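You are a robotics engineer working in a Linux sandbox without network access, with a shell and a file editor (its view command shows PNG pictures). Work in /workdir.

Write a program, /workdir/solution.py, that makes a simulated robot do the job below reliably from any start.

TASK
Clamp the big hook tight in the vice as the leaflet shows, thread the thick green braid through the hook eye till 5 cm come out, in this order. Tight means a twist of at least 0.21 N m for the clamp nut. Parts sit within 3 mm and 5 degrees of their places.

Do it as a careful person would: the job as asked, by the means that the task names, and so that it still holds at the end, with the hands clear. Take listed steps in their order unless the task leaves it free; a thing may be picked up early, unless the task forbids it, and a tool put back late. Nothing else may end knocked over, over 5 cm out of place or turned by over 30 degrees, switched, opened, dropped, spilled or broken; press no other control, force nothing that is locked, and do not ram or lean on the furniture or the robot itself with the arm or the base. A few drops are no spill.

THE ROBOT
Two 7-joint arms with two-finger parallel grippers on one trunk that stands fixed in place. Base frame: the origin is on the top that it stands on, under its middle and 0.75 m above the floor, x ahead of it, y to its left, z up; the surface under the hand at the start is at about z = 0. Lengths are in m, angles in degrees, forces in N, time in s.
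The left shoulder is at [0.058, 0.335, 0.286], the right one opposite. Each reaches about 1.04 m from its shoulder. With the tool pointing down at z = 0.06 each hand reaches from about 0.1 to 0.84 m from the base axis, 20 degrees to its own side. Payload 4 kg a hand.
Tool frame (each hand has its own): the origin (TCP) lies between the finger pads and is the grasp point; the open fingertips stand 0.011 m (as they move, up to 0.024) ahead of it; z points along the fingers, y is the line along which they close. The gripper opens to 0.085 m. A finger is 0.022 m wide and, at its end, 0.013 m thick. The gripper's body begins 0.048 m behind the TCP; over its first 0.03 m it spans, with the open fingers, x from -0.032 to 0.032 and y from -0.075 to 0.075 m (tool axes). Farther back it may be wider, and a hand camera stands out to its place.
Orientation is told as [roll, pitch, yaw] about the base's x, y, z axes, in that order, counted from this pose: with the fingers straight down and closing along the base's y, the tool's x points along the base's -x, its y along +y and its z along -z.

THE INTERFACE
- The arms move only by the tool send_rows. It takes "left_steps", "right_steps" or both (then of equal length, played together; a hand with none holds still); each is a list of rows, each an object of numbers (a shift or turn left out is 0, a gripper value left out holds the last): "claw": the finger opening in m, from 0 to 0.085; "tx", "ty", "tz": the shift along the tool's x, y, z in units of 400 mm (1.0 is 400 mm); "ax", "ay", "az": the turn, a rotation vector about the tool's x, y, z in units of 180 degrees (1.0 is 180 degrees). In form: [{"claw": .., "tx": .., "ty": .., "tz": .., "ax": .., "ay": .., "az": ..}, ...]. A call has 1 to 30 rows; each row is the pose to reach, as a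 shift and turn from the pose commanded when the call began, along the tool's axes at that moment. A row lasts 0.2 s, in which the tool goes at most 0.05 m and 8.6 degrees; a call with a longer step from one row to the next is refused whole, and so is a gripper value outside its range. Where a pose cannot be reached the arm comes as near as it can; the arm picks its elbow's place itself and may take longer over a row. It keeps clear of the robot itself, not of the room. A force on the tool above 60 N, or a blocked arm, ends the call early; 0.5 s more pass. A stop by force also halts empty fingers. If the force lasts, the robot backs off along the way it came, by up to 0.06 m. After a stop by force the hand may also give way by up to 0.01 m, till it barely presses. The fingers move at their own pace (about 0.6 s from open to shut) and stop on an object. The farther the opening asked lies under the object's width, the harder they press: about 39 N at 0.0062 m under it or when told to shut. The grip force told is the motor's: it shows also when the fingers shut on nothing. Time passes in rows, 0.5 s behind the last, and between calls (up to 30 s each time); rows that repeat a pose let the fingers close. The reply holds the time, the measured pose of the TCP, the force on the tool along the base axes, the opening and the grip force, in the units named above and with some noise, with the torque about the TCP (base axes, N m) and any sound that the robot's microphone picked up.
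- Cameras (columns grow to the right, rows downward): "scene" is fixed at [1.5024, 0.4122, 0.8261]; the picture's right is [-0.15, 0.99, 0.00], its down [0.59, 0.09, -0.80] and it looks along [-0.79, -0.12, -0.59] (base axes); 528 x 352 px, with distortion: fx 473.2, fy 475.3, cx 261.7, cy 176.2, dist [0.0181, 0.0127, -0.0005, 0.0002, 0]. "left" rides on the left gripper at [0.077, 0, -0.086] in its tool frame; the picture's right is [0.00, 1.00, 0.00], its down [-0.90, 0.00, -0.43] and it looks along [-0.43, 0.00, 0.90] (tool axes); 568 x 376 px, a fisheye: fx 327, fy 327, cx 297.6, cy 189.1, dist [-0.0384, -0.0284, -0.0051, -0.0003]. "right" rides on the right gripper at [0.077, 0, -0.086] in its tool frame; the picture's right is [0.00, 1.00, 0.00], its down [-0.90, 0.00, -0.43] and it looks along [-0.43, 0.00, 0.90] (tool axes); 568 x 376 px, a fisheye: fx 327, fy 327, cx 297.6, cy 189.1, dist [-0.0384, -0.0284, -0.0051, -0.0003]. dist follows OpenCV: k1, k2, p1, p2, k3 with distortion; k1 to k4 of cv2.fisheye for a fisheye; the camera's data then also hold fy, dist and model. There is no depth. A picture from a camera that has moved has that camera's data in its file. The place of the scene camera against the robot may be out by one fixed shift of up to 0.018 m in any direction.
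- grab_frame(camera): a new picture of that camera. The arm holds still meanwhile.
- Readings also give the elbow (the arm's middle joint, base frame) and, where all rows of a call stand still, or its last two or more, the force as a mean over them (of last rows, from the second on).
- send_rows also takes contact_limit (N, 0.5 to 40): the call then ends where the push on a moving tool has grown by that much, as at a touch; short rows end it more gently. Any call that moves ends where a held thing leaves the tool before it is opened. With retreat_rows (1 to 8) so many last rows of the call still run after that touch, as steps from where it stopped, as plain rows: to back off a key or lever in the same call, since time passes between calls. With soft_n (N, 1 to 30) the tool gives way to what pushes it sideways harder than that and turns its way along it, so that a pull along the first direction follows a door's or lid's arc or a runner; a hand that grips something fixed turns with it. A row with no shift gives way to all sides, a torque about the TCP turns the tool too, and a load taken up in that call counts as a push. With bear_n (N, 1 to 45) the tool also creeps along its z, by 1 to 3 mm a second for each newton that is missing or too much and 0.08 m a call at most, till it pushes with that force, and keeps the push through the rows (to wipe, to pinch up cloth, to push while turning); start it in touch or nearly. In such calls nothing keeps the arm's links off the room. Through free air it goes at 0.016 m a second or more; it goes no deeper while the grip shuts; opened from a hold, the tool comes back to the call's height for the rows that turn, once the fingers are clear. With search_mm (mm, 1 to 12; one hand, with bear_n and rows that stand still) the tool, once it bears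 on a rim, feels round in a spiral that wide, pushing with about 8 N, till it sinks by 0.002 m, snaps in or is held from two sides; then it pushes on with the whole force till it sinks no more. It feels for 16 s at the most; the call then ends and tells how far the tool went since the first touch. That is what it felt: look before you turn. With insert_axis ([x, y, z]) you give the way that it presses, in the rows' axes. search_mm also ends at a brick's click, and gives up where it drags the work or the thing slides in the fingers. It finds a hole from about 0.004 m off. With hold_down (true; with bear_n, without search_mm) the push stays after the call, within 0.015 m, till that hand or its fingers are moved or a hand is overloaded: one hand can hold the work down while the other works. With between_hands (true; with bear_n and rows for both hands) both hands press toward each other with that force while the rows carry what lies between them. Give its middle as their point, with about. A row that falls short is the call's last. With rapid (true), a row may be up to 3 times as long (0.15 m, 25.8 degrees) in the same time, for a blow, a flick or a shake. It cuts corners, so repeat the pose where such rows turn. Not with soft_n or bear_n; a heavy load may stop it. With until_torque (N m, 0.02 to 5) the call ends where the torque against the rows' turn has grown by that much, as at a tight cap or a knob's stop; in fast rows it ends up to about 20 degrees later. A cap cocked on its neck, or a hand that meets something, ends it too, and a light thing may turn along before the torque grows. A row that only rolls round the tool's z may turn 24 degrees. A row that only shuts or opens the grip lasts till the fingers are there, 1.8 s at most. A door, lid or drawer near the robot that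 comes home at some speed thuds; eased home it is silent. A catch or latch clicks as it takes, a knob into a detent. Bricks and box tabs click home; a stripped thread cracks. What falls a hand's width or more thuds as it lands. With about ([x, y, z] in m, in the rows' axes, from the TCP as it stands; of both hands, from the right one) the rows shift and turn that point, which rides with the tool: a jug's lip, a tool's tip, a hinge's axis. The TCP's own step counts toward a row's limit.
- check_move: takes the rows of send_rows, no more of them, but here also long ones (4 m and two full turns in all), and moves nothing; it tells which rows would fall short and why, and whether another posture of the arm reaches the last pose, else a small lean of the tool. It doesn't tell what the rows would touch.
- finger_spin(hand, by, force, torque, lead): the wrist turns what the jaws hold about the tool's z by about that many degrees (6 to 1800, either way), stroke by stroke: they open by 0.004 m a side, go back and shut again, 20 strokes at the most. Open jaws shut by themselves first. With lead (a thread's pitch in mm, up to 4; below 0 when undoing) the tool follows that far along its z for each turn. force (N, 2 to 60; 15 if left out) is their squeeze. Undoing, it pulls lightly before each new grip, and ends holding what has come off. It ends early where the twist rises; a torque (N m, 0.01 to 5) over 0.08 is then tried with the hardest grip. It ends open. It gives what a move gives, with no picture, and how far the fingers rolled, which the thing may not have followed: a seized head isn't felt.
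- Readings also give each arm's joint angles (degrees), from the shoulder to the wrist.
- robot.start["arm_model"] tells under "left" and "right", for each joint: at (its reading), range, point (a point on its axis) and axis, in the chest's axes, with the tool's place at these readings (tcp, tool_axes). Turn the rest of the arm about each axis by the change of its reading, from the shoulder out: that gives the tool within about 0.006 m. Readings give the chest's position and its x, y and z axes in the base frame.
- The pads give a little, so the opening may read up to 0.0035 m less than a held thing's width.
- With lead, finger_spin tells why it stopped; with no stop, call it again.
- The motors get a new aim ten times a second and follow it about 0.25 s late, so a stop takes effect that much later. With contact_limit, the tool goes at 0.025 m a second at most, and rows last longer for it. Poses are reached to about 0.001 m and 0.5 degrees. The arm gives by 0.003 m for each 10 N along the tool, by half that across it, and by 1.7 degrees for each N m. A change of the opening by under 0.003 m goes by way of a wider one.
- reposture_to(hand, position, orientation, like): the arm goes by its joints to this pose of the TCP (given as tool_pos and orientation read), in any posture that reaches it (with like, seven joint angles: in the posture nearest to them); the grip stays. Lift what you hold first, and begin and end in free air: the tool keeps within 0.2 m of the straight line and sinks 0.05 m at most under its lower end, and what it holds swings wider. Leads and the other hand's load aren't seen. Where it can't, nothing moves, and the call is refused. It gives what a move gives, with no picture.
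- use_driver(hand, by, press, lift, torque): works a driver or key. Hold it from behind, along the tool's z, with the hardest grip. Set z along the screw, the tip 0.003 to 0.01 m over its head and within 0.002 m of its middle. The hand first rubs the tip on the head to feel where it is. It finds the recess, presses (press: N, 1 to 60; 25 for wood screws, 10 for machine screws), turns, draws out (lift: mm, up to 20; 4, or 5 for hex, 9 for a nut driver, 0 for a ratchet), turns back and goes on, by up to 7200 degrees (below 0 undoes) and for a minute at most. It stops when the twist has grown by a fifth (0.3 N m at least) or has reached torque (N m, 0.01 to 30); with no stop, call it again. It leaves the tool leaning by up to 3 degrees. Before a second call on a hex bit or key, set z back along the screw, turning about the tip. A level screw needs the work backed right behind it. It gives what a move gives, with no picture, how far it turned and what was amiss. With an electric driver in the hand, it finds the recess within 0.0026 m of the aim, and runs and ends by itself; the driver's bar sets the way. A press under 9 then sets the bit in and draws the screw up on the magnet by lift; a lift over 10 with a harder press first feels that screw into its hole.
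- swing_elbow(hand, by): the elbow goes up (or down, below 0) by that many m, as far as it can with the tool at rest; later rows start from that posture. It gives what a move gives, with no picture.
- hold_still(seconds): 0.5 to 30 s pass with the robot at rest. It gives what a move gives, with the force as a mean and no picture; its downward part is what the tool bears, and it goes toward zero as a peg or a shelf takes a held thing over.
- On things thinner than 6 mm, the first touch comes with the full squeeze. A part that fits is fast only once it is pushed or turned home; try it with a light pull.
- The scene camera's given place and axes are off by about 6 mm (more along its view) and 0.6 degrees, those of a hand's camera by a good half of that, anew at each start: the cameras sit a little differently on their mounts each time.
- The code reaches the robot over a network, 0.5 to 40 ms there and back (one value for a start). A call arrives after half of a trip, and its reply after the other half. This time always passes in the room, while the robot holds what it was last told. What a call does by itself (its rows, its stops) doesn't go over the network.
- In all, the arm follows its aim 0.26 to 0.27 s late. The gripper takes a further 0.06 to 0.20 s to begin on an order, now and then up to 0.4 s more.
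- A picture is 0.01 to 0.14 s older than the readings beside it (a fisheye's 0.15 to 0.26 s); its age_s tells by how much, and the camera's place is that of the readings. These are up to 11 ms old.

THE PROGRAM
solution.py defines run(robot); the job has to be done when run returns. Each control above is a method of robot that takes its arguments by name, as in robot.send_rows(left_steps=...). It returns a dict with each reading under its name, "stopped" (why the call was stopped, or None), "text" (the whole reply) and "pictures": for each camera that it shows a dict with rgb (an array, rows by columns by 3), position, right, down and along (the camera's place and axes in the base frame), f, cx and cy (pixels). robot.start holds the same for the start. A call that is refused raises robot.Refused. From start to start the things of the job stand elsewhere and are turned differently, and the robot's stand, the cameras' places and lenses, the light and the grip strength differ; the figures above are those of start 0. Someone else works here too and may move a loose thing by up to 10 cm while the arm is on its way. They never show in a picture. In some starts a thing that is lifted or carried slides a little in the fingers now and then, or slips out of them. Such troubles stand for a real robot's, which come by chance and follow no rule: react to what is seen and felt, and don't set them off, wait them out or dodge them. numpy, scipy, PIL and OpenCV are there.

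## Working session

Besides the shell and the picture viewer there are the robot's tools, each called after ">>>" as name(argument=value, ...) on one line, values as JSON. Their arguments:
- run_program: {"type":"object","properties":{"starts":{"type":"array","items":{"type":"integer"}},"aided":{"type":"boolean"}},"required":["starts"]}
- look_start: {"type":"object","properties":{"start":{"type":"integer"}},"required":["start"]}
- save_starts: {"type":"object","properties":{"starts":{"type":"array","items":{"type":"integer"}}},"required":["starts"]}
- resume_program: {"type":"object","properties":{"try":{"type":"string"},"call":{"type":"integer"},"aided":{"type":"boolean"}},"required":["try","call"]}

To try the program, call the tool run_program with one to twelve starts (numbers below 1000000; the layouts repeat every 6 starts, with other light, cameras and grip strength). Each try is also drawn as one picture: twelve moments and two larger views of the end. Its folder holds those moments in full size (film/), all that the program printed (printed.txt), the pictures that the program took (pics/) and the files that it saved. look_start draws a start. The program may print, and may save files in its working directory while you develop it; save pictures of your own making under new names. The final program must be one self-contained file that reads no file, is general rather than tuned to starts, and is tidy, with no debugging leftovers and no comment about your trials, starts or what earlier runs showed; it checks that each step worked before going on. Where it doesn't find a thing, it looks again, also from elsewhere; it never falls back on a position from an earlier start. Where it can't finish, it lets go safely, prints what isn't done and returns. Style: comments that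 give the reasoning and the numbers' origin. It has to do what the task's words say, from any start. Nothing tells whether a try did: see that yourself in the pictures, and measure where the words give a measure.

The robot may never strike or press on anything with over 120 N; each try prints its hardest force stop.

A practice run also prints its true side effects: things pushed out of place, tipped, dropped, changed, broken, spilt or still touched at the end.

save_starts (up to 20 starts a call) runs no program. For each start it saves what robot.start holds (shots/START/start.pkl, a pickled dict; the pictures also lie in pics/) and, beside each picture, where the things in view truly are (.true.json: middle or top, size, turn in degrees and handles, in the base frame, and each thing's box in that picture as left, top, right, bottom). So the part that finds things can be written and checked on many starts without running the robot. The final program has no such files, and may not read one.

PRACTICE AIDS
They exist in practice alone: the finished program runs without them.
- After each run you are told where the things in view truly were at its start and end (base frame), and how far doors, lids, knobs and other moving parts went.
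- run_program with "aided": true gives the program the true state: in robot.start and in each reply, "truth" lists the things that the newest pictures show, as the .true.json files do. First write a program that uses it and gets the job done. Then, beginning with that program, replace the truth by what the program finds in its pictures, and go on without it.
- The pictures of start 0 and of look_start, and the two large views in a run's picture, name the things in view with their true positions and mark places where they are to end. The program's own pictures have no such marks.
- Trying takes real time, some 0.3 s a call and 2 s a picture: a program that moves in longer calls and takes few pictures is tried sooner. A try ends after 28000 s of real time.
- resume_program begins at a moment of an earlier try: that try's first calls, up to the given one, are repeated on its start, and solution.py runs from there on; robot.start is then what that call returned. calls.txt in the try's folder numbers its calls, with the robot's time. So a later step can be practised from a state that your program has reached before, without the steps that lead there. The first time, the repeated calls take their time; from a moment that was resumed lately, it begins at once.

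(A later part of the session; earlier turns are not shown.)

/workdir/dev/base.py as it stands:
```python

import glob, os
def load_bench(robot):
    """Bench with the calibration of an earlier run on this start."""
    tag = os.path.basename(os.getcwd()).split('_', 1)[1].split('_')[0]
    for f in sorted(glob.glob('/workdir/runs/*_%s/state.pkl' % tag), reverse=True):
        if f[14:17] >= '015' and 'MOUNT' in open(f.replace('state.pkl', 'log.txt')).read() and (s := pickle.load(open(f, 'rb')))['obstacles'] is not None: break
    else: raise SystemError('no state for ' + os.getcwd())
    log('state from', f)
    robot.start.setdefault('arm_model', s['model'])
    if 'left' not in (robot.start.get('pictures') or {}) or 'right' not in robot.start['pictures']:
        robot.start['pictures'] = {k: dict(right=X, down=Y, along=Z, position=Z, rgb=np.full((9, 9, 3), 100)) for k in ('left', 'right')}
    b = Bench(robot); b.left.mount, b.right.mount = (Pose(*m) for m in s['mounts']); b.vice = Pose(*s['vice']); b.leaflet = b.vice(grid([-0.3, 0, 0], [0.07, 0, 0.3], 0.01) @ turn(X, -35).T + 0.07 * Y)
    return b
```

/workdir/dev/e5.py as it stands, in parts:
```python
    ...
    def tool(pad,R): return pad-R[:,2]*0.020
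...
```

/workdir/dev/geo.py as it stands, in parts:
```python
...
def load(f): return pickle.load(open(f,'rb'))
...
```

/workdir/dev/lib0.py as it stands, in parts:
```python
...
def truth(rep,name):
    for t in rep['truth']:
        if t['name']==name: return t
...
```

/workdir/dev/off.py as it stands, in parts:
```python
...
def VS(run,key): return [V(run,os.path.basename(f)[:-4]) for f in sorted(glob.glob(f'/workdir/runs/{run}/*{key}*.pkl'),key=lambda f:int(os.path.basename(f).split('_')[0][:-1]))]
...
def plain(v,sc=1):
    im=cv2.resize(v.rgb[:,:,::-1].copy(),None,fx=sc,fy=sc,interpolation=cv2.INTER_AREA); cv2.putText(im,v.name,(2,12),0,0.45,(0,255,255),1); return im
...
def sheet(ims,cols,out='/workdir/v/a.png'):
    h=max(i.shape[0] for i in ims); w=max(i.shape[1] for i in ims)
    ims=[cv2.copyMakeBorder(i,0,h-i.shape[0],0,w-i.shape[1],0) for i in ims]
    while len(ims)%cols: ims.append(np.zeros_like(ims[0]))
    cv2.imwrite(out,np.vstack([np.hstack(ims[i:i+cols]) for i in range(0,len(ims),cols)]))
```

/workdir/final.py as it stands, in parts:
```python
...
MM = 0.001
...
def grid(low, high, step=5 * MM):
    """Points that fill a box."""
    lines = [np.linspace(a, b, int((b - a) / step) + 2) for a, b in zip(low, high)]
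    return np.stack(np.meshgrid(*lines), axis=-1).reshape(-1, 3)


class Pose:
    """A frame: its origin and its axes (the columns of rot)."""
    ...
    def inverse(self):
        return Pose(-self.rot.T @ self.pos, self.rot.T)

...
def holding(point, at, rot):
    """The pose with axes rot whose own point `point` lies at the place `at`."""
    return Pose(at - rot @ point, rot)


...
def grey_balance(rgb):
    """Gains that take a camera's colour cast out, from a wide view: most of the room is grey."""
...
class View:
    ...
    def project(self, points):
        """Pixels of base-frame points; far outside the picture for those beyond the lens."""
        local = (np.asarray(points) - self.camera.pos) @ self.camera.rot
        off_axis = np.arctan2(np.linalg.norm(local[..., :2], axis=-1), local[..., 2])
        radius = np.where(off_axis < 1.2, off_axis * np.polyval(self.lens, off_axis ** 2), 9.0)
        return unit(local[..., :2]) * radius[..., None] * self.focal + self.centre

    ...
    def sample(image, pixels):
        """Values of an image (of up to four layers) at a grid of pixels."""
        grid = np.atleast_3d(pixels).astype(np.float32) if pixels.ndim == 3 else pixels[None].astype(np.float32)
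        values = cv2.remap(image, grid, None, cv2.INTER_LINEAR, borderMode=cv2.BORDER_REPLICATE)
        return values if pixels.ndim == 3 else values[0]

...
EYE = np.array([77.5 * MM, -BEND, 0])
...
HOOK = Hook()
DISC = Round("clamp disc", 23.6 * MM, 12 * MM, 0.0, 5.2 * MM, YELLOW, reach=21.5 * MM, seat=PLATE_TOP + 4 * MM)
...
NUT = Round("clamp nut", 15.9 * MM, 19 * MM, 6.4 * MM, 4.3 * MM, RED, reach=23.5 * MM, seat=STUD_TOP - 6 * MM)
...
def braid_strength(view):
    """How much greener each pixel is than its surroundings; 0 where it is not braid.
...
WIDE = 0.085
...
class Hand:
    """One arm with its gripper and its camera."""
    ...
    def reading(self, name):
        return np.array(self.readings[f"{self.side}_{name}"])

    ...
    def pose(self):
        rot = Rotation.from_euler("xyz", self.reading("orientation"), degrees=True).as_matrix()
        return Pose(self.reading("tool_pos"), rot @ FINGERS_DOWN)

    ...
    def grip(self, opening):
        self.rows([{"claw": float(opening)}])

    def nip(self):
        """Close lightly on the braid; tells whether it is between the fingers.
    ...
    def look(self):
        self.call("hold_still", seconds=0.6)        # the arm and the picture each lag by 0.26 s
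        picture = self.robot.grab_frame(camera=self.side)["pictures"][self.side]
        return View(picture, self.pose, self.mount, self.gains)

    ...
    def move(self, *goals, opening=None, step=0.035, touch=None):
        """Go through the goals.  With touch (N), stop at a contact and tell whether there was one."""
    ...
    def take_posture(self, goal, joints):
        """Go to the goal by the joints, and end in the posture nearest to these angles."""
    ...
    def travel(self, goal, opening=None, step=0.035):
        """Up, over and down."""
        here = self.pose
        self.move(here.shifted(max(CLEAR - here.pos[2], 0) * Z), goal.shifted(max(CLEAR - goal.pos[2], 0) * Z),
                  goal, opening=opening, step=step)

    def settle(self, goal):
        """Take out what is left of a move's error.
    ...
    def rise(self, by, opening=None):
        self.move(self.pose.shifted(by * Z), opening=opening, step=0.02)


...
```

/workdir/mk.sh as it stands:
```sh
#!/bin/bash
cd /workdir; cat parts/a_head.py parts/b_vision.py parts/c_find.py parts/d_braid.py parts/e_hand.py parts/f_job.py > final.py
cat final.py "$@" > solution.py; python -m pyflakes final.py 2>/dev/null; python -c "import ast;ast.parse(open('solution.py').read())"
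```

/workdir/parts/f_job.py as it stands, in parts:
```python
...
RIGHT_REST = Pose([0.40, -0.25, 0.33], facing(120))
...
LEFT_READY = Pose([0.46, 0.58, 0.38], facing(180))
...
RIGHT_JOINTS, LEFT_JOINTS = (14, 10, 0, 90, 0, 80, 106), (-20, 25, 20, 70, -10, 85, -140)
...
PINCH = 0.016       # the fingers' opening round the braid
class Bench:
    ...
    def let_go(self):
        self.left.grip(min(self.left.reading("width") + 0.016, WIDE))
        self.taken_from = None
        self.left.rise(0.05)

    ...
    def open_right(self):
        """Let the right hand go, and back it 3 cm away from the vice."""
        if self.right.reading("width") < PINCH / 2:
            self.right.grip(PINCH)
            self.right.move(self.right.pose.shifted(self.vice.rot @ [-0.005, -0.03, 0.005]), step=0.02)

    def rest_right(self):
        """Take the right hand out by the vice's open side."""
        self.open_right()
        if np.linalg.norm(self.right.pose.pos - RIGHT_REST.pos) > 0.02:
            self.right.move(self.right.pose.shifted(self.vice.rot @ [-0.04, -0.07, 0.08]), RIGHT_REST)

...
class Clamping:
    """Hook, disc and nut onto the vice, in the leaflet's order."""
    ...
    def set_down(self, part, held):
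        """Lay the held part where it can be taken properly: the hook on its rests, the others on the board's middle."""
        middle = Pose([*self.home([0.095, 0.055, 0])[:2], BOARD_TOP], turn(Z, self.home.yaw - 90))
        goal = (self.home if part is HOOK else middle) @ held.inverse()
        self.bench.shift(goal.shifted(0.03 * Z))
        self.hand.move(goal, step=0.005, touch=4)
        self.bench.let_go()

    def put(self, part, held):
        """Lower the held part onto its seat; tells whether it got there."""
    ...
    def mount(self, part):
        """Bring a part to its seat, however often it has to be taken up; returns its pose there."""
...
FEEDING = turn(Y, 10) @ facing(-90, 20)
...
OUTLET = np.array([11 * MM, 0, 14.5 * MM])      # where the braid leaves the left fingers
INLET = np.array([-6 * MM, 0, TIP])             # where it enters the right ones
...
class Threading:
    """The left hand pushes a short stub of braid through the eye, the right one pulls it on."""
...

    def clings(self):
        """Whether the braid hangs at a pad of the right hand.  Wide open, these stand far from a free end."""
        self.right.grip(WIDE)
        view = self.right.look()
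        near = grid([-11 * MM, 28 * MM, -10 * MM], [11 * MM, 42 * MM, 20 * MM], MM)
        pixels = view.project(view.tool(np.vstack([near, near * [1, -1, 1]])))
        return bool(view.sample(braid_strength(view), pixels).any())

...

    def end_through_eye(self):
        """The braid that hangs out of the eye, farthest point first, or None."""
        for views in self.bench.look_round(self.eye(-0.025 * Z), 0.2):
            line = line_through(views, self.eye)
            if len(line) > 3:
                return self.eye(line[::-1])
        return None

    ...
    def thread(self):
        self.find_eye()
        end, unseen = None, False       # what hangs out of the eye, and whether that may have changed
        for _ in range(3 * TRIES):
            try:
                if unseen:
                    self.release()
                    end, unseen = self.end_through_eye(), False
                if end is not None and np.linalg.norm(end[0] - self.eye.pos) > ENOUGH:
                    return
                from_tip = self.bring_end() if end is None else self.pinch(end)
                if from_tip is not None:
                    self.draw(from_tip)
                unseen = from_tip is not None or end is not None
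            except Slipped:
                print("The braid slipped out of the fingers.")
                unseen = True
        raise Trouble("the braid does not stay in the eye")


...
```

```bash
cd /workdir && cat > dev/t73.py <<'E'
exec(open('/workdir/dev/off.py').read())
ims=[]
for d in sorted(glob.glob('/workdir/runs/%s_*'%sys.argv[1])):
    for v in VS(os.path.basename(d),'r_clings')[:1]:
        im=plain(v); im=np.clip(255*(im/255.)**0.7,0,255).astype(np.uint8)
        near = grid([-11 * MM, 28 * MM, -10 * MM], [11 * MM, 42 * MM, 20 * MM], MM)
        for s in (1,-1):
            px=v.project(v.tool(near*[1,s,1])); cv2.polylines(im,[cv2.convexHull(np.rint(px).astype(np.int32))],True,(255,0,255),1)
        ims.append(im[100:])
sheet(ims,3)
E
python dev/t73.py 060; grep -h "STEP nip left" runs/060_*/log.txt; awk '/STEP draw/{f=1} f&&n<24{print;n++}' runs/060_start128/log.txt | sed 's/ q \[[^]]*\]//' | cut -c1-200
```

```text
STEP nip left True 1.5/2.7
STEP nip left True 1.7/1.9
STEP nip left True 1.7/1.0 1.4/1.2 1.5/1.9
STEP nip left True 1.9/0.1 1.9/0.0 1.4/2.3
STEP nip left True 1.8/1.6
STEP nip left True 1.4/1.5
STEP nip left True 1.4/1.0 2.2/0.1 1.4/2.6
STEP nip left True 2.4/0.1 2.2/0.2 2.1/0.1 2.0/0.0 2.6/0.2 0.0/26.7
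STEP nip left True 1.6/1.4
STEP nip left True 1.9/0.1 1.5/0.7 1.9/0.1 1.4/1.0 1.4/1.4
STEP nip left True 1.7/1.2 1.5/2.1
STEP nip left True 1.7/1.1 1.4/3.1
STEP nip left True 1.4/1.9
STEP nip left True 2.5/0.0 1.5/3.1
STEP nip left True 1.4/1.7
STEP nip left True 0.1/21.9
STEP draw  -> None #140
  #141 draw r send_r 218.3 [ 72.16 -80.75  37.1 ] [-11.8 -31.6 130.7] F [0.2 0.5 0.5] T [ 0.02  0.   -0.01] w 0.0017 2.1  
  #142 draw r send_r 220.5 [ 71.95 -80.82  36.7 ] [-11.5 -31.7 130.5] F [0.3 0.4 1.1] T [0.04 0.01 0.01] w 0.0014 2.8  
  #143 let_go l send_r 221.6 [ 85.7   15.51 124.1 ] [ 10.5  19.9 138.5] F [-0.4 -0.2 -0.4] T [-0.01  0.   -0.01] w 0.0317 0.0  
  #144 let_go l send_r 222.8 [ 85.98  15.93 175.1 ] [ 10.4  19.9 138.5] F [ 0.6  0.5 -0.2] T [ 0.   -0.03  0.01] w 0.0317 0.1  
STEP let_go  -> None #144
  #145 open_right r send_r 223.8 [ 71.88 -81.45  36.8 ] [-11.6 -31.6 130.5] F [ 0.5 -0.7  0.3] T [ 0.01  0.02 -0.01] w 0.0165 0.0  
  #146 open_right r send_r 224.7 [  67.18 -112.36   42.2 ] [-11.5 -31.7 130.5] F [-0.3 -0.2 -0.1] T [-0.01  0.02  0.01] w 0.0165 0.1  
STEP open_right  -> None #146
  #147 clings r send_r 226.1 [  67.11 -112.43   42.1 ] [-11.5 -31.7 130.4] F [ 0.2 -0.4 -0.4] T [-0.02  0.02  0.03] w 0.0852 0.1  
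 pic 27r_clings #149 [[224, 101, -69], [-2, -8, -13], [0, -36, -70]]
STEP clings  -> True #149
 pic 28r_clings #151 [[224, 101, -69], [-2, -8, -13], [0, -36, -70]]
  #152 release l send_r 230.1 [ 90.58  15.87 116.8 ] [ 10.8  19.8 138.6] F [0.4 0.6 0.8] T [-0.01  0.03  0.01] w 0.0233 0.2  
  #153 release l send_r 230.8 [ 89.51  17.21 118.2 ] [ 10.7  19.8 138.6] F [-0.2 -0.2  0.3] T [ 0.01  0.   -0.02] w 0.0233 0.1  
  #154 release l send_r 231.6 [ 89.66  15.65 117.2 ] [ 10.3  19.5 138.5] F [ 0.4 -1.3 -0.1] T [ 0.   -0.02 -0.01] w 0.0233 0.1  
  #155 release l send_r 232.4 [ 89.66  15.65 117.4 ] [ 10.7  19.8 138.6] F [ 1.3 -0.7  0.2] T [-0.04  0.06  0.03] w 0.0233 0.1  
  #156 release l send_r 234.6 [81.68  3.69 80.3 ] [ 10.7  19.7 138.6] F [-0.1 -0.1 -0.5] T [-0.01  0.    0.01] w 0.0233 0.0  
STEP nip left True 1.7/1.9
STEP open_right  -> None #159
  #160 rest_right r send_r 242.5 [-224.37 -220.11  266.4 ] [  -6.6    7.8 -112.8] F [ 0.6  0.2 -0.3] T [ 0.   -0.06 -0.01] w 0.0852 0.0  
  #161 rest_right r send_r 244.4 [-334.17 -235.16  328.9 ] [  0.    0.2 -59.8] F [-0.8  0.1  0.7] T [ 0.02  0.01 -0.01] w 0.0852 0.1  
STEP rest_right  -> None #161
  #162 release l send_r 245.8 [81.33  3.62 80.1 ] [ 10.8  19.7 138.6] F [-0.6 -1.   0.4] T [-0.04  0.    0.02] w 0.0236 0.0  
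```

View /workdir/v/a.png

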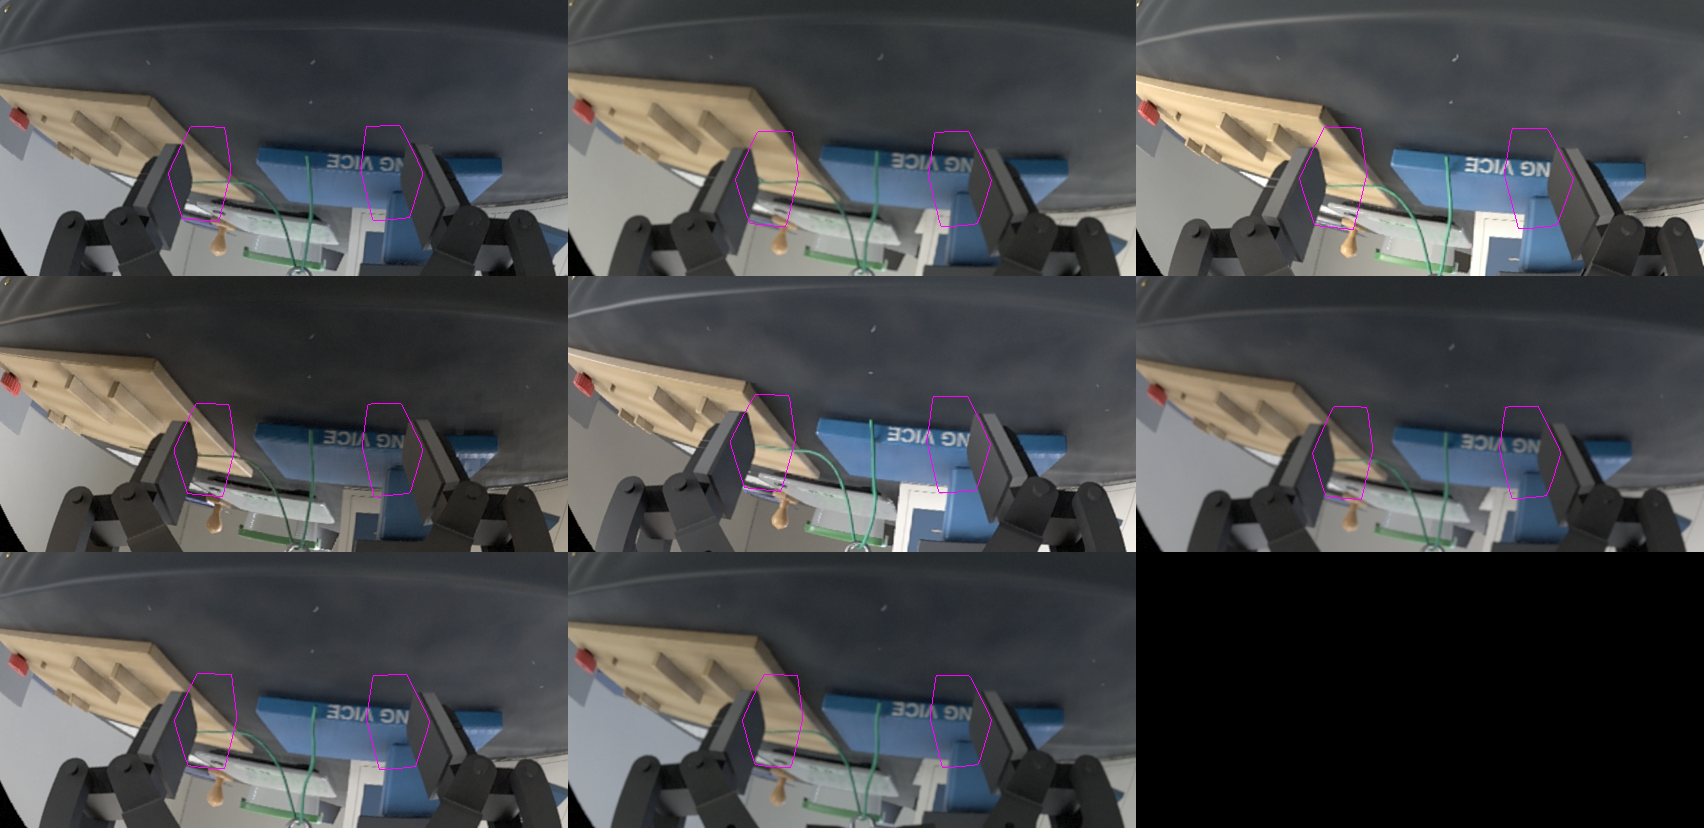

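```bash
cd /workdir && python - <<'E'
p='parts/f_job.py'; s=open(p).read()
a=s.index('    def clings(self):'); b=s.index('    def end_through_eye(self):')
s=s[:a]+'''    def end_is_free(self):
        """Whether the end hangs from the eye to the vice's base, midway between the wide open fingers."""
        self.right.grip(WIDE)
        view = self.right.look()
        on_base = self.eye(grid([-0.014, -0.04, -0.062], [0.01, -0.025, -0.058], MM))
        return bool(view.sample(braid_strength(view), view.project(on_base)).any())

    def release(self):
        """Let go of the drawn end.

        Pinched at a pad's corner it may cling there, and the right hand would pull it all out.
        The left one then holds the braid back, where it hangs down behind the eye.
        """
        self.bench.open_right()
        if self.end_is_free():
            return
        hand, hold = self.left, holding(OUTLET, self.eye([4 * MM, 6 * MM, -8 * MM]), self.eye.rot @ FEEDING)
        ready = hold @ Pose(-0.04 * Z)
        hand.travel(ready, opening=1.5 * PINCH)
        hand.settle(ready)
        hand.move(hold, step=0.005, touch=3)
        hand.nip()
        self.bench.rest_right()
        hand.grip(1.5 * PINCH)
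        hand.move(ready, step=0.02)

'''+s[b:]
s=s.replace('''                    self.release()
                    end, unseen''','''                    self.bench.let_go()
                    self.bench.rest_right()
                    end, unseen''')
s=s.replace('''                    self.draw(from_tip)
''','''                    self.draw(from_tip)
                    self.release()
''')
open(p,'w').write(s)
E
cat > dev/t73.py <<'E'
exec(open('/workdir/dev/off.py').read())
ims=[]
for d in sorted(glob.glob('/workdir/runs/%s_*'%sys.argv[1])):
    r=os.path.basename(d)
    for v in (VS(r,'r_clings')[:1]+VS(r,'r_end_is_free')):
        im=plain(v); im=np.clip(255*(im/255.)**0.7,0,255).astype(np.uint8)
        px=v.project(v.eye(grid([-0.014, -0.04, -0.062], [0.01, -0.025, -0.058], MM)))
        s=v.sample(braid_strength(v),px); print(v.name,'%.2f'%s.max(),(s>0).sum())
        cv2.polylines(im,[cv2.convexHull(np.rint(px).astype(np.int32))],True,(255,0,255),1)
        im=im[200:,120:480].copy(); cv2.putText(im,v.name[5:12]+' %.2f'%s.max(),(2,12),0,0.45,(0,255,255),1); ims.append(im)
sheet(ims,4)
E
python dev/t73.py 060
cat > dev/x13.py <<'E'

_nip2 = Hand.nip
def hard(self):
    """The right hand squeezes hard at its pad's corner, to make the braid cling."""
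    if self.side == 'left': return _nip2(self)
    self.grip(0); return True
Hand.nip = hard
_draw = Threading.draw
def draw(self, depth):
    _draw(self, depth); R = self.right; print('squeeze %.1f/%.1f depth %.0f' % (R.reading('width') * 1e3, R.reading('grasp_force'), depth * 1e3))
Threading.draw = draw
_free = Threading.end_is_free
def free(self):
    r = _free(self); print('free', r); return r
Threading.end_is_free = free
def _run(robot):
    b = load_bench(robot); c = Clamping(b)
    for hand, place, joints in ((b.right, RIGHT_REST, RIGHT_JOINTS), (b.left, LEFT_READY, LEFT_JOINTS)):
        hand.rise(max(0.38 - hand.pose.pos[2], 0)); hand.take_posture(place, joints)
    c.mount(HOOK); b.seated += [DISC, NUT]
    INLET[0] = -8.5 * MM
    Threading(b).thread(); print('done')
E
./mk.sh dev/hooks.py dev/base.py dev/x13.py
```

```text
start128 27r_clings 0.35 259
start129 27r_clings 0.31 292
start130 27r_clings 0.38 294
start131 27r_clings 0.38 275
start132 44r_clings 0.44 284
start133 27r_clings 0.24 279
start134 27r_clings 0.34 284
start135 27r_clings 0.32 290
```

View /workdir/v/a.png

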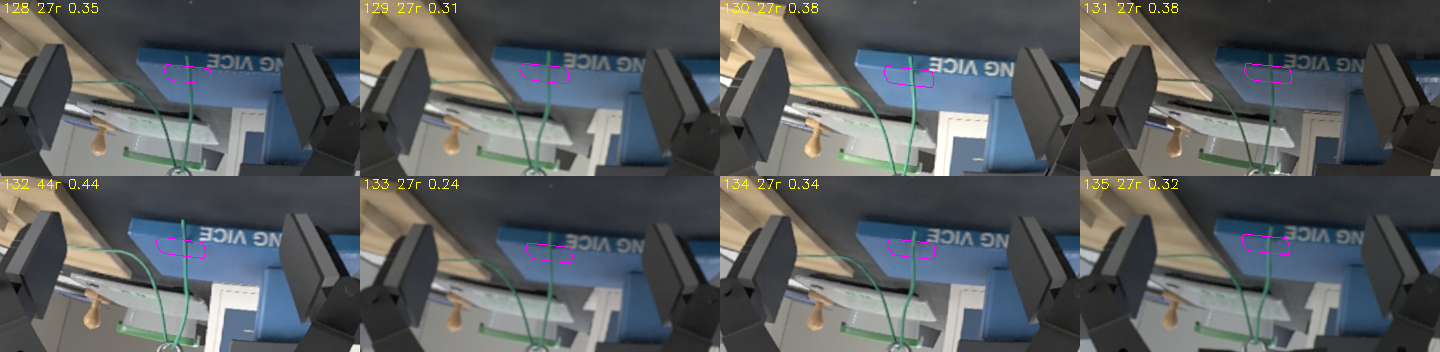

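>>> run_program(starts=[128,129,130,131,132,133,134,135], aided=true)

```text
start 128: the program ran to its end; ended at 183 s after 120 calls; force stops 0; side effects: none; picture: runs/061_start128/film.png
truly, at the start (base frame, m): big hook middle [0.674, 0.281, 0.023], turned 45.0 degrees; clamp disc middle [0.755, 0.362, 0.015], turned 45.0 degrees; clamp nut middle [0.805, 0.412, 0.019], turned 45.0 degrees; thick green braid middle [0.64, 0.39, 0.012]; hook eye top [0.719, 0.299, 0.023], turned 45.0 degrees; rubber stamp middle [0.431, 0.629, 0.039], turned 135.0 degrees; lid middle [0.279, 0.633, 0.059], turned 45.0 degrees; batch card middle [0.527, 0.647, 0.0], turned 45.0 degrees; ink pad middle [0.453, 0.742, 0.008], turned 45.0 degrees; vice leaflet middle [0.241, 0.162, 0.133], turned 46.0 degrees; rig tub middle [0.279, 0.633, 0.03], turned 45.0 degrees; kitchen scale middle [0.417, 0.445, 0.009], turned 45.0 degrees; batch card middle [0.601, 0.566, 0.0], turned 49.0 degrees; kitchen scale tare button middle [0.517, 0.423, 0.019], slid to -0.0 (shut 0.0, open 0.002); ink pad lid middle [0.401, 0.794, 0.016], turned to 180.0 degrees (shut 0.0, open 180.0); tying vice middle [0.495, 0.177, 0.053], turned 45.0 degrees
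truly, at the end (base frame, m): big hook middle [0.493, 0.175, 0.078], turned 45.0 degrees; clamp disc middle [0.755, 0.362, 0.015], turned 45.0 degrees; clamp nut middle [0.805, 0.412, 0.019], turned 45.0 degrees; thick green braid middle [0.571, 0.28, 0.024]; hook eye top [0.538, 0.193, 0.078], turned 45.0 degrees; tying vice middle [0.495, 0.177, 0.053], turned 45.0 degrees; vice parts board middle [0.688, 0.373, 0.011], turned 45.0 degrees; kitchen scale tare button middle [0.517, 0.423, 0.019], slid to -0.0 (shut 0.0, open 0.002); vice leaflet middle [0.241, 0.162, 0.133], turned 46.0 degrees; kitchen scale middle [0.417, 0.445, 0.009], turned 45.0 degrees; batch card middle [0.601, 0.566, 0.0], turned 49.0 degrees
truly, parts that move: kitchen scale tare button slides from 0 (shut) to 2 (open) mm: -0 at the start, -0 to -0 on the way, -0 at the end; ink pad lid turns from 0 (shut) to 180 (open) degrees: 180 at the start, 180 to 180 on the way, 180 at the end; hook box lid turns from 0 (shut) to 160 (open) degrees: -0 at the start, -0 to -0 on the way, -0 at the end
squeeze 0.0/34.1 depth 6
free True
done

start 129: the program ran to its end; ended at 176 s after 116 calls; force stops 0; side effects: none; picture: runs/061_start129/film.png
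truly, at the start (base frame, m): big hook middle [0.659, 0.254, 0.023], turned 44.0 degrees; clamp disc middle [0.742, 0.334, 0.015], turned 44.0 degrees; clamp nut middle [0.792, 0.383, 0.019], turned 44.0 degrees; thick green braid middle [0.627, 0.364, 0.012]; hook eye top [0.704, 0.272, 0.023], turned 44.0 degrees; vice leaflet middle [0.222, 0.18, 0.133], turned 40.0 degrees; kitchen scale middle [0.417, 0.445, 0.009], turned 45.0 degrees; tying vice middle [0.495, 0.177, 0.053], turned 45.0 degrees; kitchen scale tare button middle [0.517, 0.424, 0.019], slid to -0.0 (shut 0.0, open 0.002); lid middle [0.279, 0.633, 0.059], turned 45.0 degrees; rubber stamp middle [0.431, 0.629, 0.039], turned 135.0 degrees; rig tub middle [0.279, 0.633, 0.03], turned 45.0 degrees; batch card middle [0.527, 0.647, 0.0], turned 45.0 degrees; batch card middle [0.601, 0.566, 0.0], turned 49.0 degrees; hook box lid middle [0.124, 0.51, 0.029], turned to -0.0 degrees (shut 0.0, open 160.0); hook box middle [0.124, 0.51, 0.013], turned 69.0 degrees
truly, at the end (base frame, m): big hook middle [0.493, 0.175, 0.078], turned 45.0 degrees; clamp disc middle [0.742, 0.334, 0.015], turned 44.0 degrees; clamp nut middle [0.792, 0.383, 0.019], turned 44.0 degrees; thick green braid middle [0.567, 0.274, 0.024]; hook eye top [0.538, 0.193, 0.078], turned 45.0 degrees; tying vice middle [0.495, 0.177, 0.053], turned 45.0 degrees; vice parts board middle [0.675, 0.346, 0.011], turned 44.0 degrees; kitchen scale tare button middle [0.517, 0.424, 0.019], slid to -0.0 (shut 0.0, open 0.002); vice leaflet middle [0.222, 0.18, 0.133], turned 40.0 degrees; kitchen scale middle [0.417, 0.445, 0.009], turned 45.0 degrees; batch card middle [0.601, 0.566, 0.0], turned 49.0 degrees
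truly, parts that move: kitchen scale tare button slides from 0 (shut) to 2 (open) mm: -0 at the start, -0 to -0 on the way, -0 at the end; hook box lid turns from 0 (shut) to 160 (open) degrees: -0 at the start, -0 to -0 on the way, -0 at the end; ink pad lid turns from 0 (shut) to 180 (open) degrees: 180 at the start, 180 to 180 on the way, 180 at the end
squeeze 0.1/22.9 depth 7
free True
done

start 130: the program ran to its end; ended at 268 s after 187 calls; force stops 0; side effects: sea braid is still touched; picture: runs/061_start130/film.png
truly, at the start (base frame, m): big hook middle [0.657, 0.269, 0.023], turned 41.0 degrees; clamp disc middle [0.745, 0.344, 0.015], turned 41.0 degrees; clamp nut middle [0.798, 0.39, 0.019], turned 41.0 degrees; thick green braid middle [0.632, 0.38, 0.012]; hook eye top [0.704, 0.284, 0.023], turned 41.0 degrees; vice leaflet middle [0.246, 0.169, 0.133], turned 48.0 degrees; lid middle [0.279, 0.633, 0.059], turned 45.0 degrees; rubber stamp middle [0.431, 0.629, 0.039], turned 135.0 degrees; tying vice middle [0.495, 0.177, 0.053], turned 45.0 degrees; kitchen scale middle [0.417, 0.445, 0.009], turned 45.0 degrees; kitchen scale tare button middle [0.517, 0.424, 0.019], slid to -0.0 (shut 0.0, open 0.002); rig tub middle [0.279, 0.633, 0.03], turned 45.0 degrees; batch card middle [0.527, 0.647, 0.0], turned 45.0 degrees; batch card middle [0.601, 0.566, 0.0], turned 49.0 degrees; ink pad middle [0.453, 0.742, 0.008], turned 45.0 degrees; hook box lid middle [0.124, 0.51, 0.029], turned to -0.0 degrees (shut 0.0, open 160.0)
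truly, at the end (base frame, m): big hook middle [0.501, 0.182, 0.078], turned 40.0 degrees; clamp disc middle [0.745, 0.344, 0.015], turned 41.0 degrees; clamp nut middle [0.798, 0.39, 0.019], turned 41.0 degrees; thick green braid middle [0.37, -0.284, 0.129]; hook eye top [0.548, 0.196, 0.074], turned 40.0 degrees; vice parts board middle [0.678, 0.36, 0.011], turned 41.0 degrees; batch card middle [0.601, 0.566, 0.0], turned 49.0 degrees; kitchen scale tare button middle [0.517, 0.424, 0.019], slid to -0.0 (shut 0.0, open 0.002); batch card middle [0.527, 0.647, 0.0], turned 45.0 degrees; kitchen scale middle [0.417, 0.445, 0.009], turned 45.0 degrees; rubber stamp middle [0.431, 0.629, 0.039], turned 135.0 degrees; tying vice middle [0.495, 0.177, 0.053], turned 45.0 degrees; ink pad middle [0.453, 0.742, 0.008], turned 45.0 degrees; lid middle [0.279, 0.633, 0.059], turned 45.0 degrees
truly, parts that move: kitchen scale tare button slides from 0 (shut) to 2 (open) mm: -0 at the start, -0 to -0 on the way, -0 at the end; hook box lid turns from 0 (shut) to 160 (open) degrees: -0 at the start, -0 to -0 on the way, -0 at the end; ink pad lid turns from 0 (shut) to 180 (open) degrees: 180 at the start, 180 to 180 on the way, 180 at the end
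squeeze 0.0/20.1 depth 7
free False
Traceback (most recent call last):
  File "solution.py", line 1546, in bring_end
    held = self.pick(self.search())
                     ~~~~~~~~~~~^^
  File "solution.py", line 1674, in w
    try: r = f(self, *a, **k)
             ~^^^^^^^^^^^^^^^
  File "solution.py", line 1366, in search
    raise Trouble("no end of the braid can be got at")
<run_path>.Trouble: no end of the braid can be got at

start 131: the program ran to its end; ended at 177 s after 117 calls; force stops 0; side effects: none; picture: runs/061_start131/film.png
truly, at the start (base frame, m): big hook middle [0.677, 0.264, 0.023], turned 43.0 degrees; clamp disc middle [0.761, 0.344, 0.015], turned 43.0 degrees; clamp nut middle [0.812, 0.392, 0.019], turned 43.0 degrees; thick green braid middle [0.646, 0.374, 0.012]; hook eye top [0.723, 0.281, 0.023], turned 43.0 degrees; vice leaflet middle [0.23, 0.176, 0.133], turned 48.0 degrees; kitchen scale middle [0.417, 0.445, 0.009], turned 45.0 degrees; kitchen scale tare button middle [0.517, 0.423, 0.019], slid to -0.0 (shut 0.0, open 0.002); tying vice middle [0.495, 0.177, 0.053], turned 45.0 degrees; rubber stamp middle [0.431, 0.629, 0.039], turned 135.0 degrees; lid middle [0.279, 0.633, 0.059], turned 45.0 degrees; batch card middle [0.601, 0.566, 0.0], turned 49.0 degrees; rig tub middle [0.279, 0.633, 0.03], turned 45.0 degrees; batch card middle [0.527, 0.647, 0.0], turned 45.0 degrees; vice parts board middle [0.694, 0.356, 0.011], turned 43.0 degrees; ink pad middle [0.453, 0.742, 0.008], turned 45.0 degrees
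truly, at the end (base frame, m): big hook middle [0.493, 0.174, 0.078], turned 45.0 degrees; clamp disc middle [0.761, 0.344, 0.015], turned 43.0 degrees; clamp nut middle [0.812, 0.392, 0.019], turned 43.0 degrees; thick green braid middle [0.575, 0.277, 0.024]; hook eye top [0.538, 0.192, 0.078], turned 45.0 degrees; tying vice middle [0.495, 0.177, 0.053], turned 45.0 degrees; vice parts board middle [0.694, 0.356, 0.011], turned 43.0 degrees; kitchen scale tare button middle [0.517, 0.423, 0.019], slid to -0.0 (shut 0.0, open 0.002); vice leaflet middle [0.23, 0.176, 0.133], turned 48.0 degrees; kitchen scale middle [0.417, 0.445, 0.009], turned 45.0 degrees; batch card middle [0.601, 0.566, 0.0], turned 49.0 degrees
truly, parts that move: kitchen scale tare button slides from 0 (shut) to 2 (open) mm: -0 at the start, -0 to -0 on the way, -0 at the end; ink pad lid turns from 0 (shut) to 180 (open) degrees: 180 at the start, 180 to 180 on the way, 180 at the end
squeeze 0.0/25.6 depth 10
free True
done

start 132: the program ran to its end; ended at 221 s after 157 calls; force stops 0; side effects: none; picture: runs/061_start132/film.png
truly, at the start (base frame, m): big hook middle [0.658, 0.279, 0.023], turned 40.0 degrees; clamp disc middle [0.746, 0.354, 0.015], turned 40.0 degrees; clamp nut middle [0.8, 0.399, 0.019], turned 40.0 degrees; thick green braid middle [0.634, 0.391, 0.012]; hook eye top [0.705, 0.294, 0.023], turned 40.0 degrees; kitchen scale middle [0.417, 0.445, 0.009], turned 45.0 degrees; kitchen scale tare button middle [0.517, 0.423, 0.019], slid to -0.0 (shut 0.0, open 0.002); vice leaflet middle [0.24, 0.184, 0.133], turned 45.0 degrees; tying vice middle [0.495, 0.177, 0.053], turned 45.0 degrees; rubber stamp middle [0.431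, 0.629, 0.039], turned 135.0 degrees; lid middle [0.279, 0.633, 0.059], turned 45.0 degrees; rig tub middle [0.279, 0.633, 0.03], turned 45.0 degrees; batch card middle [0.601, 0.566, 0.0], turned 49.0 degrees; batch card middle [0.527, 0.647, 0.0], turned 45.0 degrees; vice parts board middle [0.68, 0.37, 0.011], turned 40.0 degrees; hook box lid middle [0.124, 0.51, 0.029], turned to -0.0 degrees (shut 0.0, open 160.0)
truly, at the end (base frame, m): big hook middle [0.493, 0.174, 0.078], turned 44.0 degrees; clamp disc middle [0.746, 0.354, 0.015], turned 40.0 degrees; clamp nut middle [0.8, 0.399, 0.019], turned 40.0 degrees; thick green braid middle [0.57, 0.28, 0.023]; hook eye top [0.539, 0.192, 0.078], turned 44.0 degrees; tying vice middle [0.495, 0.177, 0.053], turned 45.0 degrees; vice parts board middle [0.68, 0.37, 0.011], turned 40.0 degrees; kitchen scale tare button middle [0.517, 0.423, 0.019], slid to -0.0 (shut 0.0, open 0.002); vice leaflet middle [0.24, 0.184, 0.133], turned 45.0 degrees; kitchen scale middle [0.417, 0.445, 0.009], turned 45.0 degrees; batch card middle [0.601, 0.566, 0.0], turned 49.0 degrees
truly, parts that move: kitchen scale tare button slides from 0 (shut) to 2 (open) mm: -0 at the start, -0 to -0 on the way, -0 at the end; hook box lid turns from 0 (shut) to 160 (open) degrees: -0 at the start, -0 to -0 on the way, -0 at the end; ink pad lid turns from 0 (shut) to 180 (open) degrees: 180 at the start, 180 to 180 on the way, 180 at the end
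squeeze 0.0/25.5 depth 6
free True
done

start 133: the program ran to its end; ended at 183 s after 118 calls; force stops 0; side effects: none; picture: runs/061_start133/film.png
truly, at the start (base frame, m): big hook middle [0.67, 0.288, 0.023], turned 44.0 degrees; clamp disc middle [0.752, 0.368, 0.015], turned 44.0 degrees; clamp nut middle [0.803, 0.417, 0.019], turned 44.0 degrees; thick green braid middle [0.637, 0.397, 0.012]; hook eye top [0.715, 0.305, 0.023], turned 44.0 degrees; kitchen scale middle [0.417, 0.445, 0.009], turned 45.0 degrees; kitchen scale tare button middle [0.517, 0.423, 0.019], slid to -0.0 (shut 0.0, open 0.002); vice leaflet middle [0.227, 0.182, 0.133], turned 38.0 degrees; rubber stamp middle [0.431, 0.629, 0.039], turned 135.0 degrees; tying vice middle [0.495, 0.177, 0.053], turned 45.0 degrees; lid middle [0.279, 0.633, 0.059], turned 45.0 degrees; rig tub middle [0.279, 0.633, 0.03], turned 45.0 degrees; batch card middle [0.601, 0.566, 0.0], turned 49.0 degrees; batch card middle [0.527, 0.647, 0.0], turned 45.0 degrees; vice parts board middle [0.685, 0.38, 0.011], turned 44.0 degrees; ink pad middle [0.453, 0.742, 0.008], turned 45.0 degrees
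truly, at the end (base frame, m): big hook middle [0.493, 0.174, 0.078], turned 44.0 degrees; clamp disc middle [0.752, 0.368, 0.015], turned 44.0 degrees; clamp nut middle [0.803, 0.417, 0.019], turned 44.0 degrees; thick green braid middle [0.568, 0.28, 0.023]; hook eye top [0.538, 0.191, 0.078], turned 44.0 degrees; tying vice middle [0.495, 0.177, 0.053], turned 45.0 degrees; vice parts board middle [0.685, 0.38, 0.011], turned 44.0 degrees; kitchen scale tare button middle [0.517, 0.423, 0.019], slid to -0.0 (shut 0.0, open 0.002); vice leaflet middle [0.227, 0.182, 0.133], turned 38.0 degrees; kitchen scale middle [0.417, 0.445, 0.009], turned 45.0 degrees; batch card middle [0.601, 0.566, 0.0], turned 49.0 degrees
truly, parts that move: kitchen scale tare button slides from 0 (shut) to 2 (open) mm: -0 at the start, -0 to -0 on the way, -0 at the end; hook box lid turns from 0 (shut) to 160 (open) degrees: -0 at the start, -0 to -0 on the way, -0 at the end; ink pad lid turns from 0 (shut) to 180 (open) degrees: 180 at the start, 180 to 180 on the way, 180 at the end
squeeze 0.0/30.7 depth 8
free True
done

start 134: the program ran to its end; ended at 224 s after 155 calls; force stops 0; side effects: none; picture: runs/061_start134/film.png
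truly, at the start (base frame, m): big hook middle [0.674, 0.281, 0.023], turned 45.0 degrees; clamp disc middle [0.755, 0.362, 0.015], turned 45.0 degrees; clamp nut middle [0.805, 0.412, 0.019], turned 45.0 degrees; thick green braid middle [0.64, 0.39, 0.012]; hook eye top [0.719, 0.299, 0.023], turned 45.0 degrees; vice leaflet middle [0.241, 0.162, 0.133], turned 46.0 degrees; kitchen scale middle [0.417, 0.445, 0.009], turned 45.0 degrees; rubber stamp middle [0.431, 0.629, 0.039], turned 135.0 degrees; lid middle [0.279, 0.633, 0.059], turned 45.0 degrees; kitchen scale tare button middle [0.517, 0.423, 0.019], slid to -0.0 (shut 0.0, open 0.002); tying vice middle [0.495, 0.177, 0.053], turned 45.0 degrees; batch card middle [0.527, 0.647, 0.0], turned 45.0 degrees; batch card middle [0.601, 0.566, 0.0], turned 49.0 degrees; ink pad middle [0.453, 0.742, 0.008], turned 45.0 degrees; hook box lid middle [0.124, 0.51, 0.029], turned to -0.0 degrees (shut 0.0, open 160.0); ink pad lid middle [0.401, 0.794, 0.016], turned to 180.0 degrees (shut 0.0, open 180.0)
truly, at the end (base frame, m): big hook middle [0.493, 0.174, 0.078], turned 44.0 degrees; clamp disc middle [0.755, 0.362, 0.015], turned 45.0 degrees; clamp nut middle [0.805, 0.412, 0.019], turned 45.0 degrees; thick green braid middle [0.571, 0.279, 0.024]; hook eye top [0.538, 0.192, 0.078], turned 44.0 degrees; tying vice middle [0.495, 0.177, 0.053], turned 45.0 degrees; vice parts board middle [0.688, 0.373, 0.011], turned 45.0 degrees; kitchen scale tare button middle [0.517, 0.423, 0.019], slid to -0.0 (shut 0.0, open 0.002); vice leaflet middle [0.241, 0.162, 0.133], turned 46.0 degrees; kitchen scale middle [0.417, 0.445, 0.009], turned 45.0 degrees; batch card middle [0.601, 0.566, 0.0], turned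 49.0 degrees
truly, parts that move: kitchen scale tare button slides from 0 (shut) to 2 (open) mm: -0 at the start, -0 to -0 on the way, -0 at the end; hook box lid turns from 0 (shut) to 160 (open) degrees: -0 at the start, -0 to -0 on the way, -0 at the end; ink pad lid turns from 0 (shut) to 180 (open) degrees: 180 at the start, 180 to 180 on the way, 180 at the end
squeeze 0.1/32.4 depth 7
free True
done

start 135: the program ran to its end; ended at 188 s after 128 calls; force stops 0; side effects: none; picture: runs/061_start135/film.png
truly, at the start (base frame, m): big hook middle [0.659, 0.254, 0.023], turned 44.0 degrees; clamp disc middle [0.742, 0.334, 0.015], turned 44.0 degrees; clamp nut middle [0.792, 0.383, 0.019], turned 44.0 degrees; thick green braid middle [0.627, 0.364, 0.012]; hook eye top [0.704, 0.272, 0.023], turned 44.0 degrees; rubber stamp middle [0.431, 0.629, 0.039], turned 135.0 degrees; lid middle [0.279, 0.633, 0.059], turned 45.0 degrees; kitchen scale middle [0.417, 0.445, 0.009], turned 45.0 degrees; kitchen scale tare button middle [0.517, 0.423, 0.019], slid to -0.0 (shut 0.0, open 0.002); batch card middle [0.527, 0.647, 0.0], turned 45.0 degrees; vice leaflet middle [0.222, 0.18, 0.133], turned 40.0 degrees; batch card middle [0.601, 0.566, 0.0], turned 49.0 degrees; ink pad middle [0.453, 0.742, 0.008], turned 45.0 degrees; tying vice middle [0.495, 0.177, 0.053], turned 45.0 degrees; ink pad lid middle [0.401, 0.794, 0.016], turned to 180.0 degrees (shut 0.0, open 180.0); hook box lid middle [0.124, 0.51, 0.029], turned to -0.0 degrees (shut 0.0, open 160.0)
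truly, at the end (base frame, m): big hook middle [0.493, 0.175, 0.078], turned 45.0 degrees; clamp disc middle [0.742, 0.334, 0.015], turned 44.0 degrees; clamp nut middle [0.792, 0.383, 0.019], turned 44.0 degrees; thick green braid middle [0.567, 0.276, 0.024]; hook eye top [0.538, 0.193, 0.078], turned 45.0 degrees; tying vice middle [0.495, 0.177, 0.053], turned 45.0 degrees; vice parts board middle [0.675, 0.346, 0.011], turned 44.0 degrees; vice leaflet middle [0.222, 0.18, 0.133], turned 40.0 degrees; kitchen scale middle [0.417, 0.445, 0.009], turned 45.0 degrees; batch card middle [0.601, 0.566, 0.0], turned 49.0 degrees
truly, parts that move: kitchen scale tare button slides from 0 (shut) to 2 (open) mm: -0 at the start, -0 to -0 on the way, -0 at the end; ink pad lid turns from 0 (shut) to 180 (open) degrees: 180 at the start, 180 to 180 on the way, 180 at the end; hook box lid turns from 0 (shut) to 160 (open) degrees: -0 at the start, -0 to -0 on the way, -0 at the end
squeeze 0.3/21.7 depth 11
free True
done
```

```bash
cd /workdir && awk '/STEP draw/{f=1} f&&n<22{print;n++}' runs/061_start130/log.txt | sed 's/ q \[[^]]*\]//;s/ T \[[^]]*\]//' | cut -c1-170; cat > dev/t74.py <<'E'
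exec(open('/workdir/dev/off.py').read())
r='061_start130'
v=VS(r,'r_end_is_free')[0]; ims=[cv2.resize(plain(v)[176:,130:430],None,fx=1.88,fy=1.88,interpolation=cv2.INTER_CUBIC)]
ims+=[plain(v) for v in VS(r,'end_through_eye')[:1]]
f=cv2.imread('/workdir/runs/%s/film.png'%r); ims.append(f[610:990,690:1250])
sheet(ims,3)
E
python dev/t74.py
```

```text
STEP draw  -> None #112
  #113 open_right r send_r 166.2 [ 71.25 -79.95  39.2 ] [-11.7 -31.3 131.2] F [ 0.3  0.  -1. ] w 0.016 0.0  
  #114 open_right r send_r 168.0 [  65.93 -109.21   44.5 ] [-11.7 -31.3 131.2] F [0.5 0.4 0.5] w 0.016 0.0  
STEP open_right  -> None #114
  #115 end_is_free r send_r 170.2 [  65.79 -109.21   44.2 ] [-11.7 -31.3 131.2] F [-0.8 -0.4  0.5] w 0.0853 0.1  
 pic 19r_end_is_free #117 [[204, 99, -69], [0, 1, -4], [28, -90, -25]]
STEP end_is_free  -> False #117
  #118 release l send_r 173.0 [ 90.96  14.54 116.6 ] [ 10.8  19.7 138.9] F [0.7 0.2 0.7] w 0.0238 0.1  
  #119 release l send_r 173.7 [ 89.41  16.24 117.8 ] [ 10.7  19.7 138.9] F [-0.6 -0.1 -0.6] w 0.0238 0.1  
  #120 release l send_r 176.1 [82.16  3.53 79.8 ] [ 10.1  19.7 138.7] F [-0.5  0.4 -0.6] w 0.0238 0.1  
STEP nip left True 1.8/0.1 1.7/2.2
STEP open_right  -> None #126
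  #127 rest_right r send_r 191.8 [-236.25 -220.7   274.6 ] [  -5.2    7.2 -107.2] F [-0.1  0.2  0.9] w 0.0853 0.0  
  #128 rest_right r send_r 193.6 [-334.87 -235.13  327.8 ] [  0.    0.  -59.8] F [-0.7 -0.1  1. ] w 0.0853 0.1  
STEP rest_right  -> None #128
  #129 release l send_r 194.5 [82.45  3.39 80.  ] [ 10.1  19.7 138.7] F [0.3 0.5 0.7] w 0.0238 0.0  
  #130 release l send_r 195.7 [ 89.27  16.24 118.9 ] [ 10.7  19.7 138.5] F [ 0.   0.2 -0.4] w 0.0238 0.1  
STEP release  -> None #130
  #131 let_go l send_r 196.8 [ 89.27  16.38 119.  ] [ 10.8  19.7 138.5] F [ 0.2  0.4 -0.4] w 0.04 0.0  
  #132 let_go l send_r 198.0 [ 87.79  16.31 167.3 ] [ 10.7  19.7 138.4] F [-0.4  0.6  0.4] w 0.04 0.0  
STEP let_go  -> None #132
STEP open_right  -> None #132
```

View /workdir/v/a.png

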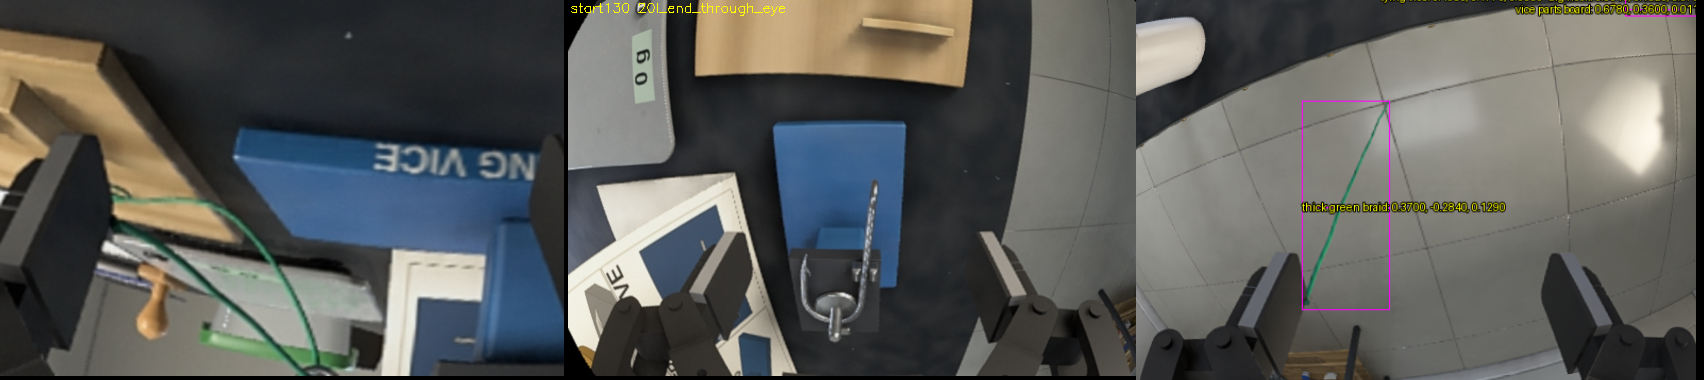

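```bash
cd /workdir && cat > dev/x14.py <<'E'

def setup(robot, run='061_start130', pic='19r_end_is_free'):
    b = load_bench(robot); p = pickle.load(open('/workdir/runs/%s/%s.pkl' % (run, pic), 'rb'))
    for h in (b.left, b.right): h.gains = grey_balance(cv2.imread('/workdir/runs/%s/pics/000_%s.png' % (run, h.side))[:, :, ::-1])
    b.seated = [HOOK, DISC, NUT]; t = Threading(b); t.eye = Pose(*p['eye']); t.out = -t.eye.rot[:, 1]; t.steel = t.eye(HOOK.body - EYE)
    return b, t
def tell(t, what):
    v = t.right.look(); tr = v.truth.get('thick green braid')
    c = t.right.pose.inverse()(np.array(tr['corners'][:-1])) * 1e3 if tr and 'corners' in tr else np.zeros((1, 3))
    print(what, v.name, 'nearest corner in tool', c[np.argmin(np.linalg.norm(c - [0, 0, 15], axis=1))].round(), 'F', t.right.reading('contact_force'))
E
cat > dev/x15.py <<'E'
def _run(robot):
    b, t = setup(robot); R = b.right; tell(t, 'start')
    for i in range(2):
        R.grip(6.5 * MM); R.grip(1.7 * MM); R.grip(WIDE); tell(t, 'touch')
    for i in range(2):
        R.grip(0); R.grip(WIDE); tell(t, 'squeeze')
E
./mk.sh dev/hooks.py dev/base.py dev/x14.py dev/x15.py; grep -n "^11[3-8] " runs/061_start130/calls.txt
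```

```text
113:113 166.2 s send_rows
114:114 168.0 s send_rows
115:115 170.2 s send_rows
116:116 171.3 s hold_still
117:117 171.3 s grab_frame
118:118 173.0 s send_rows
```

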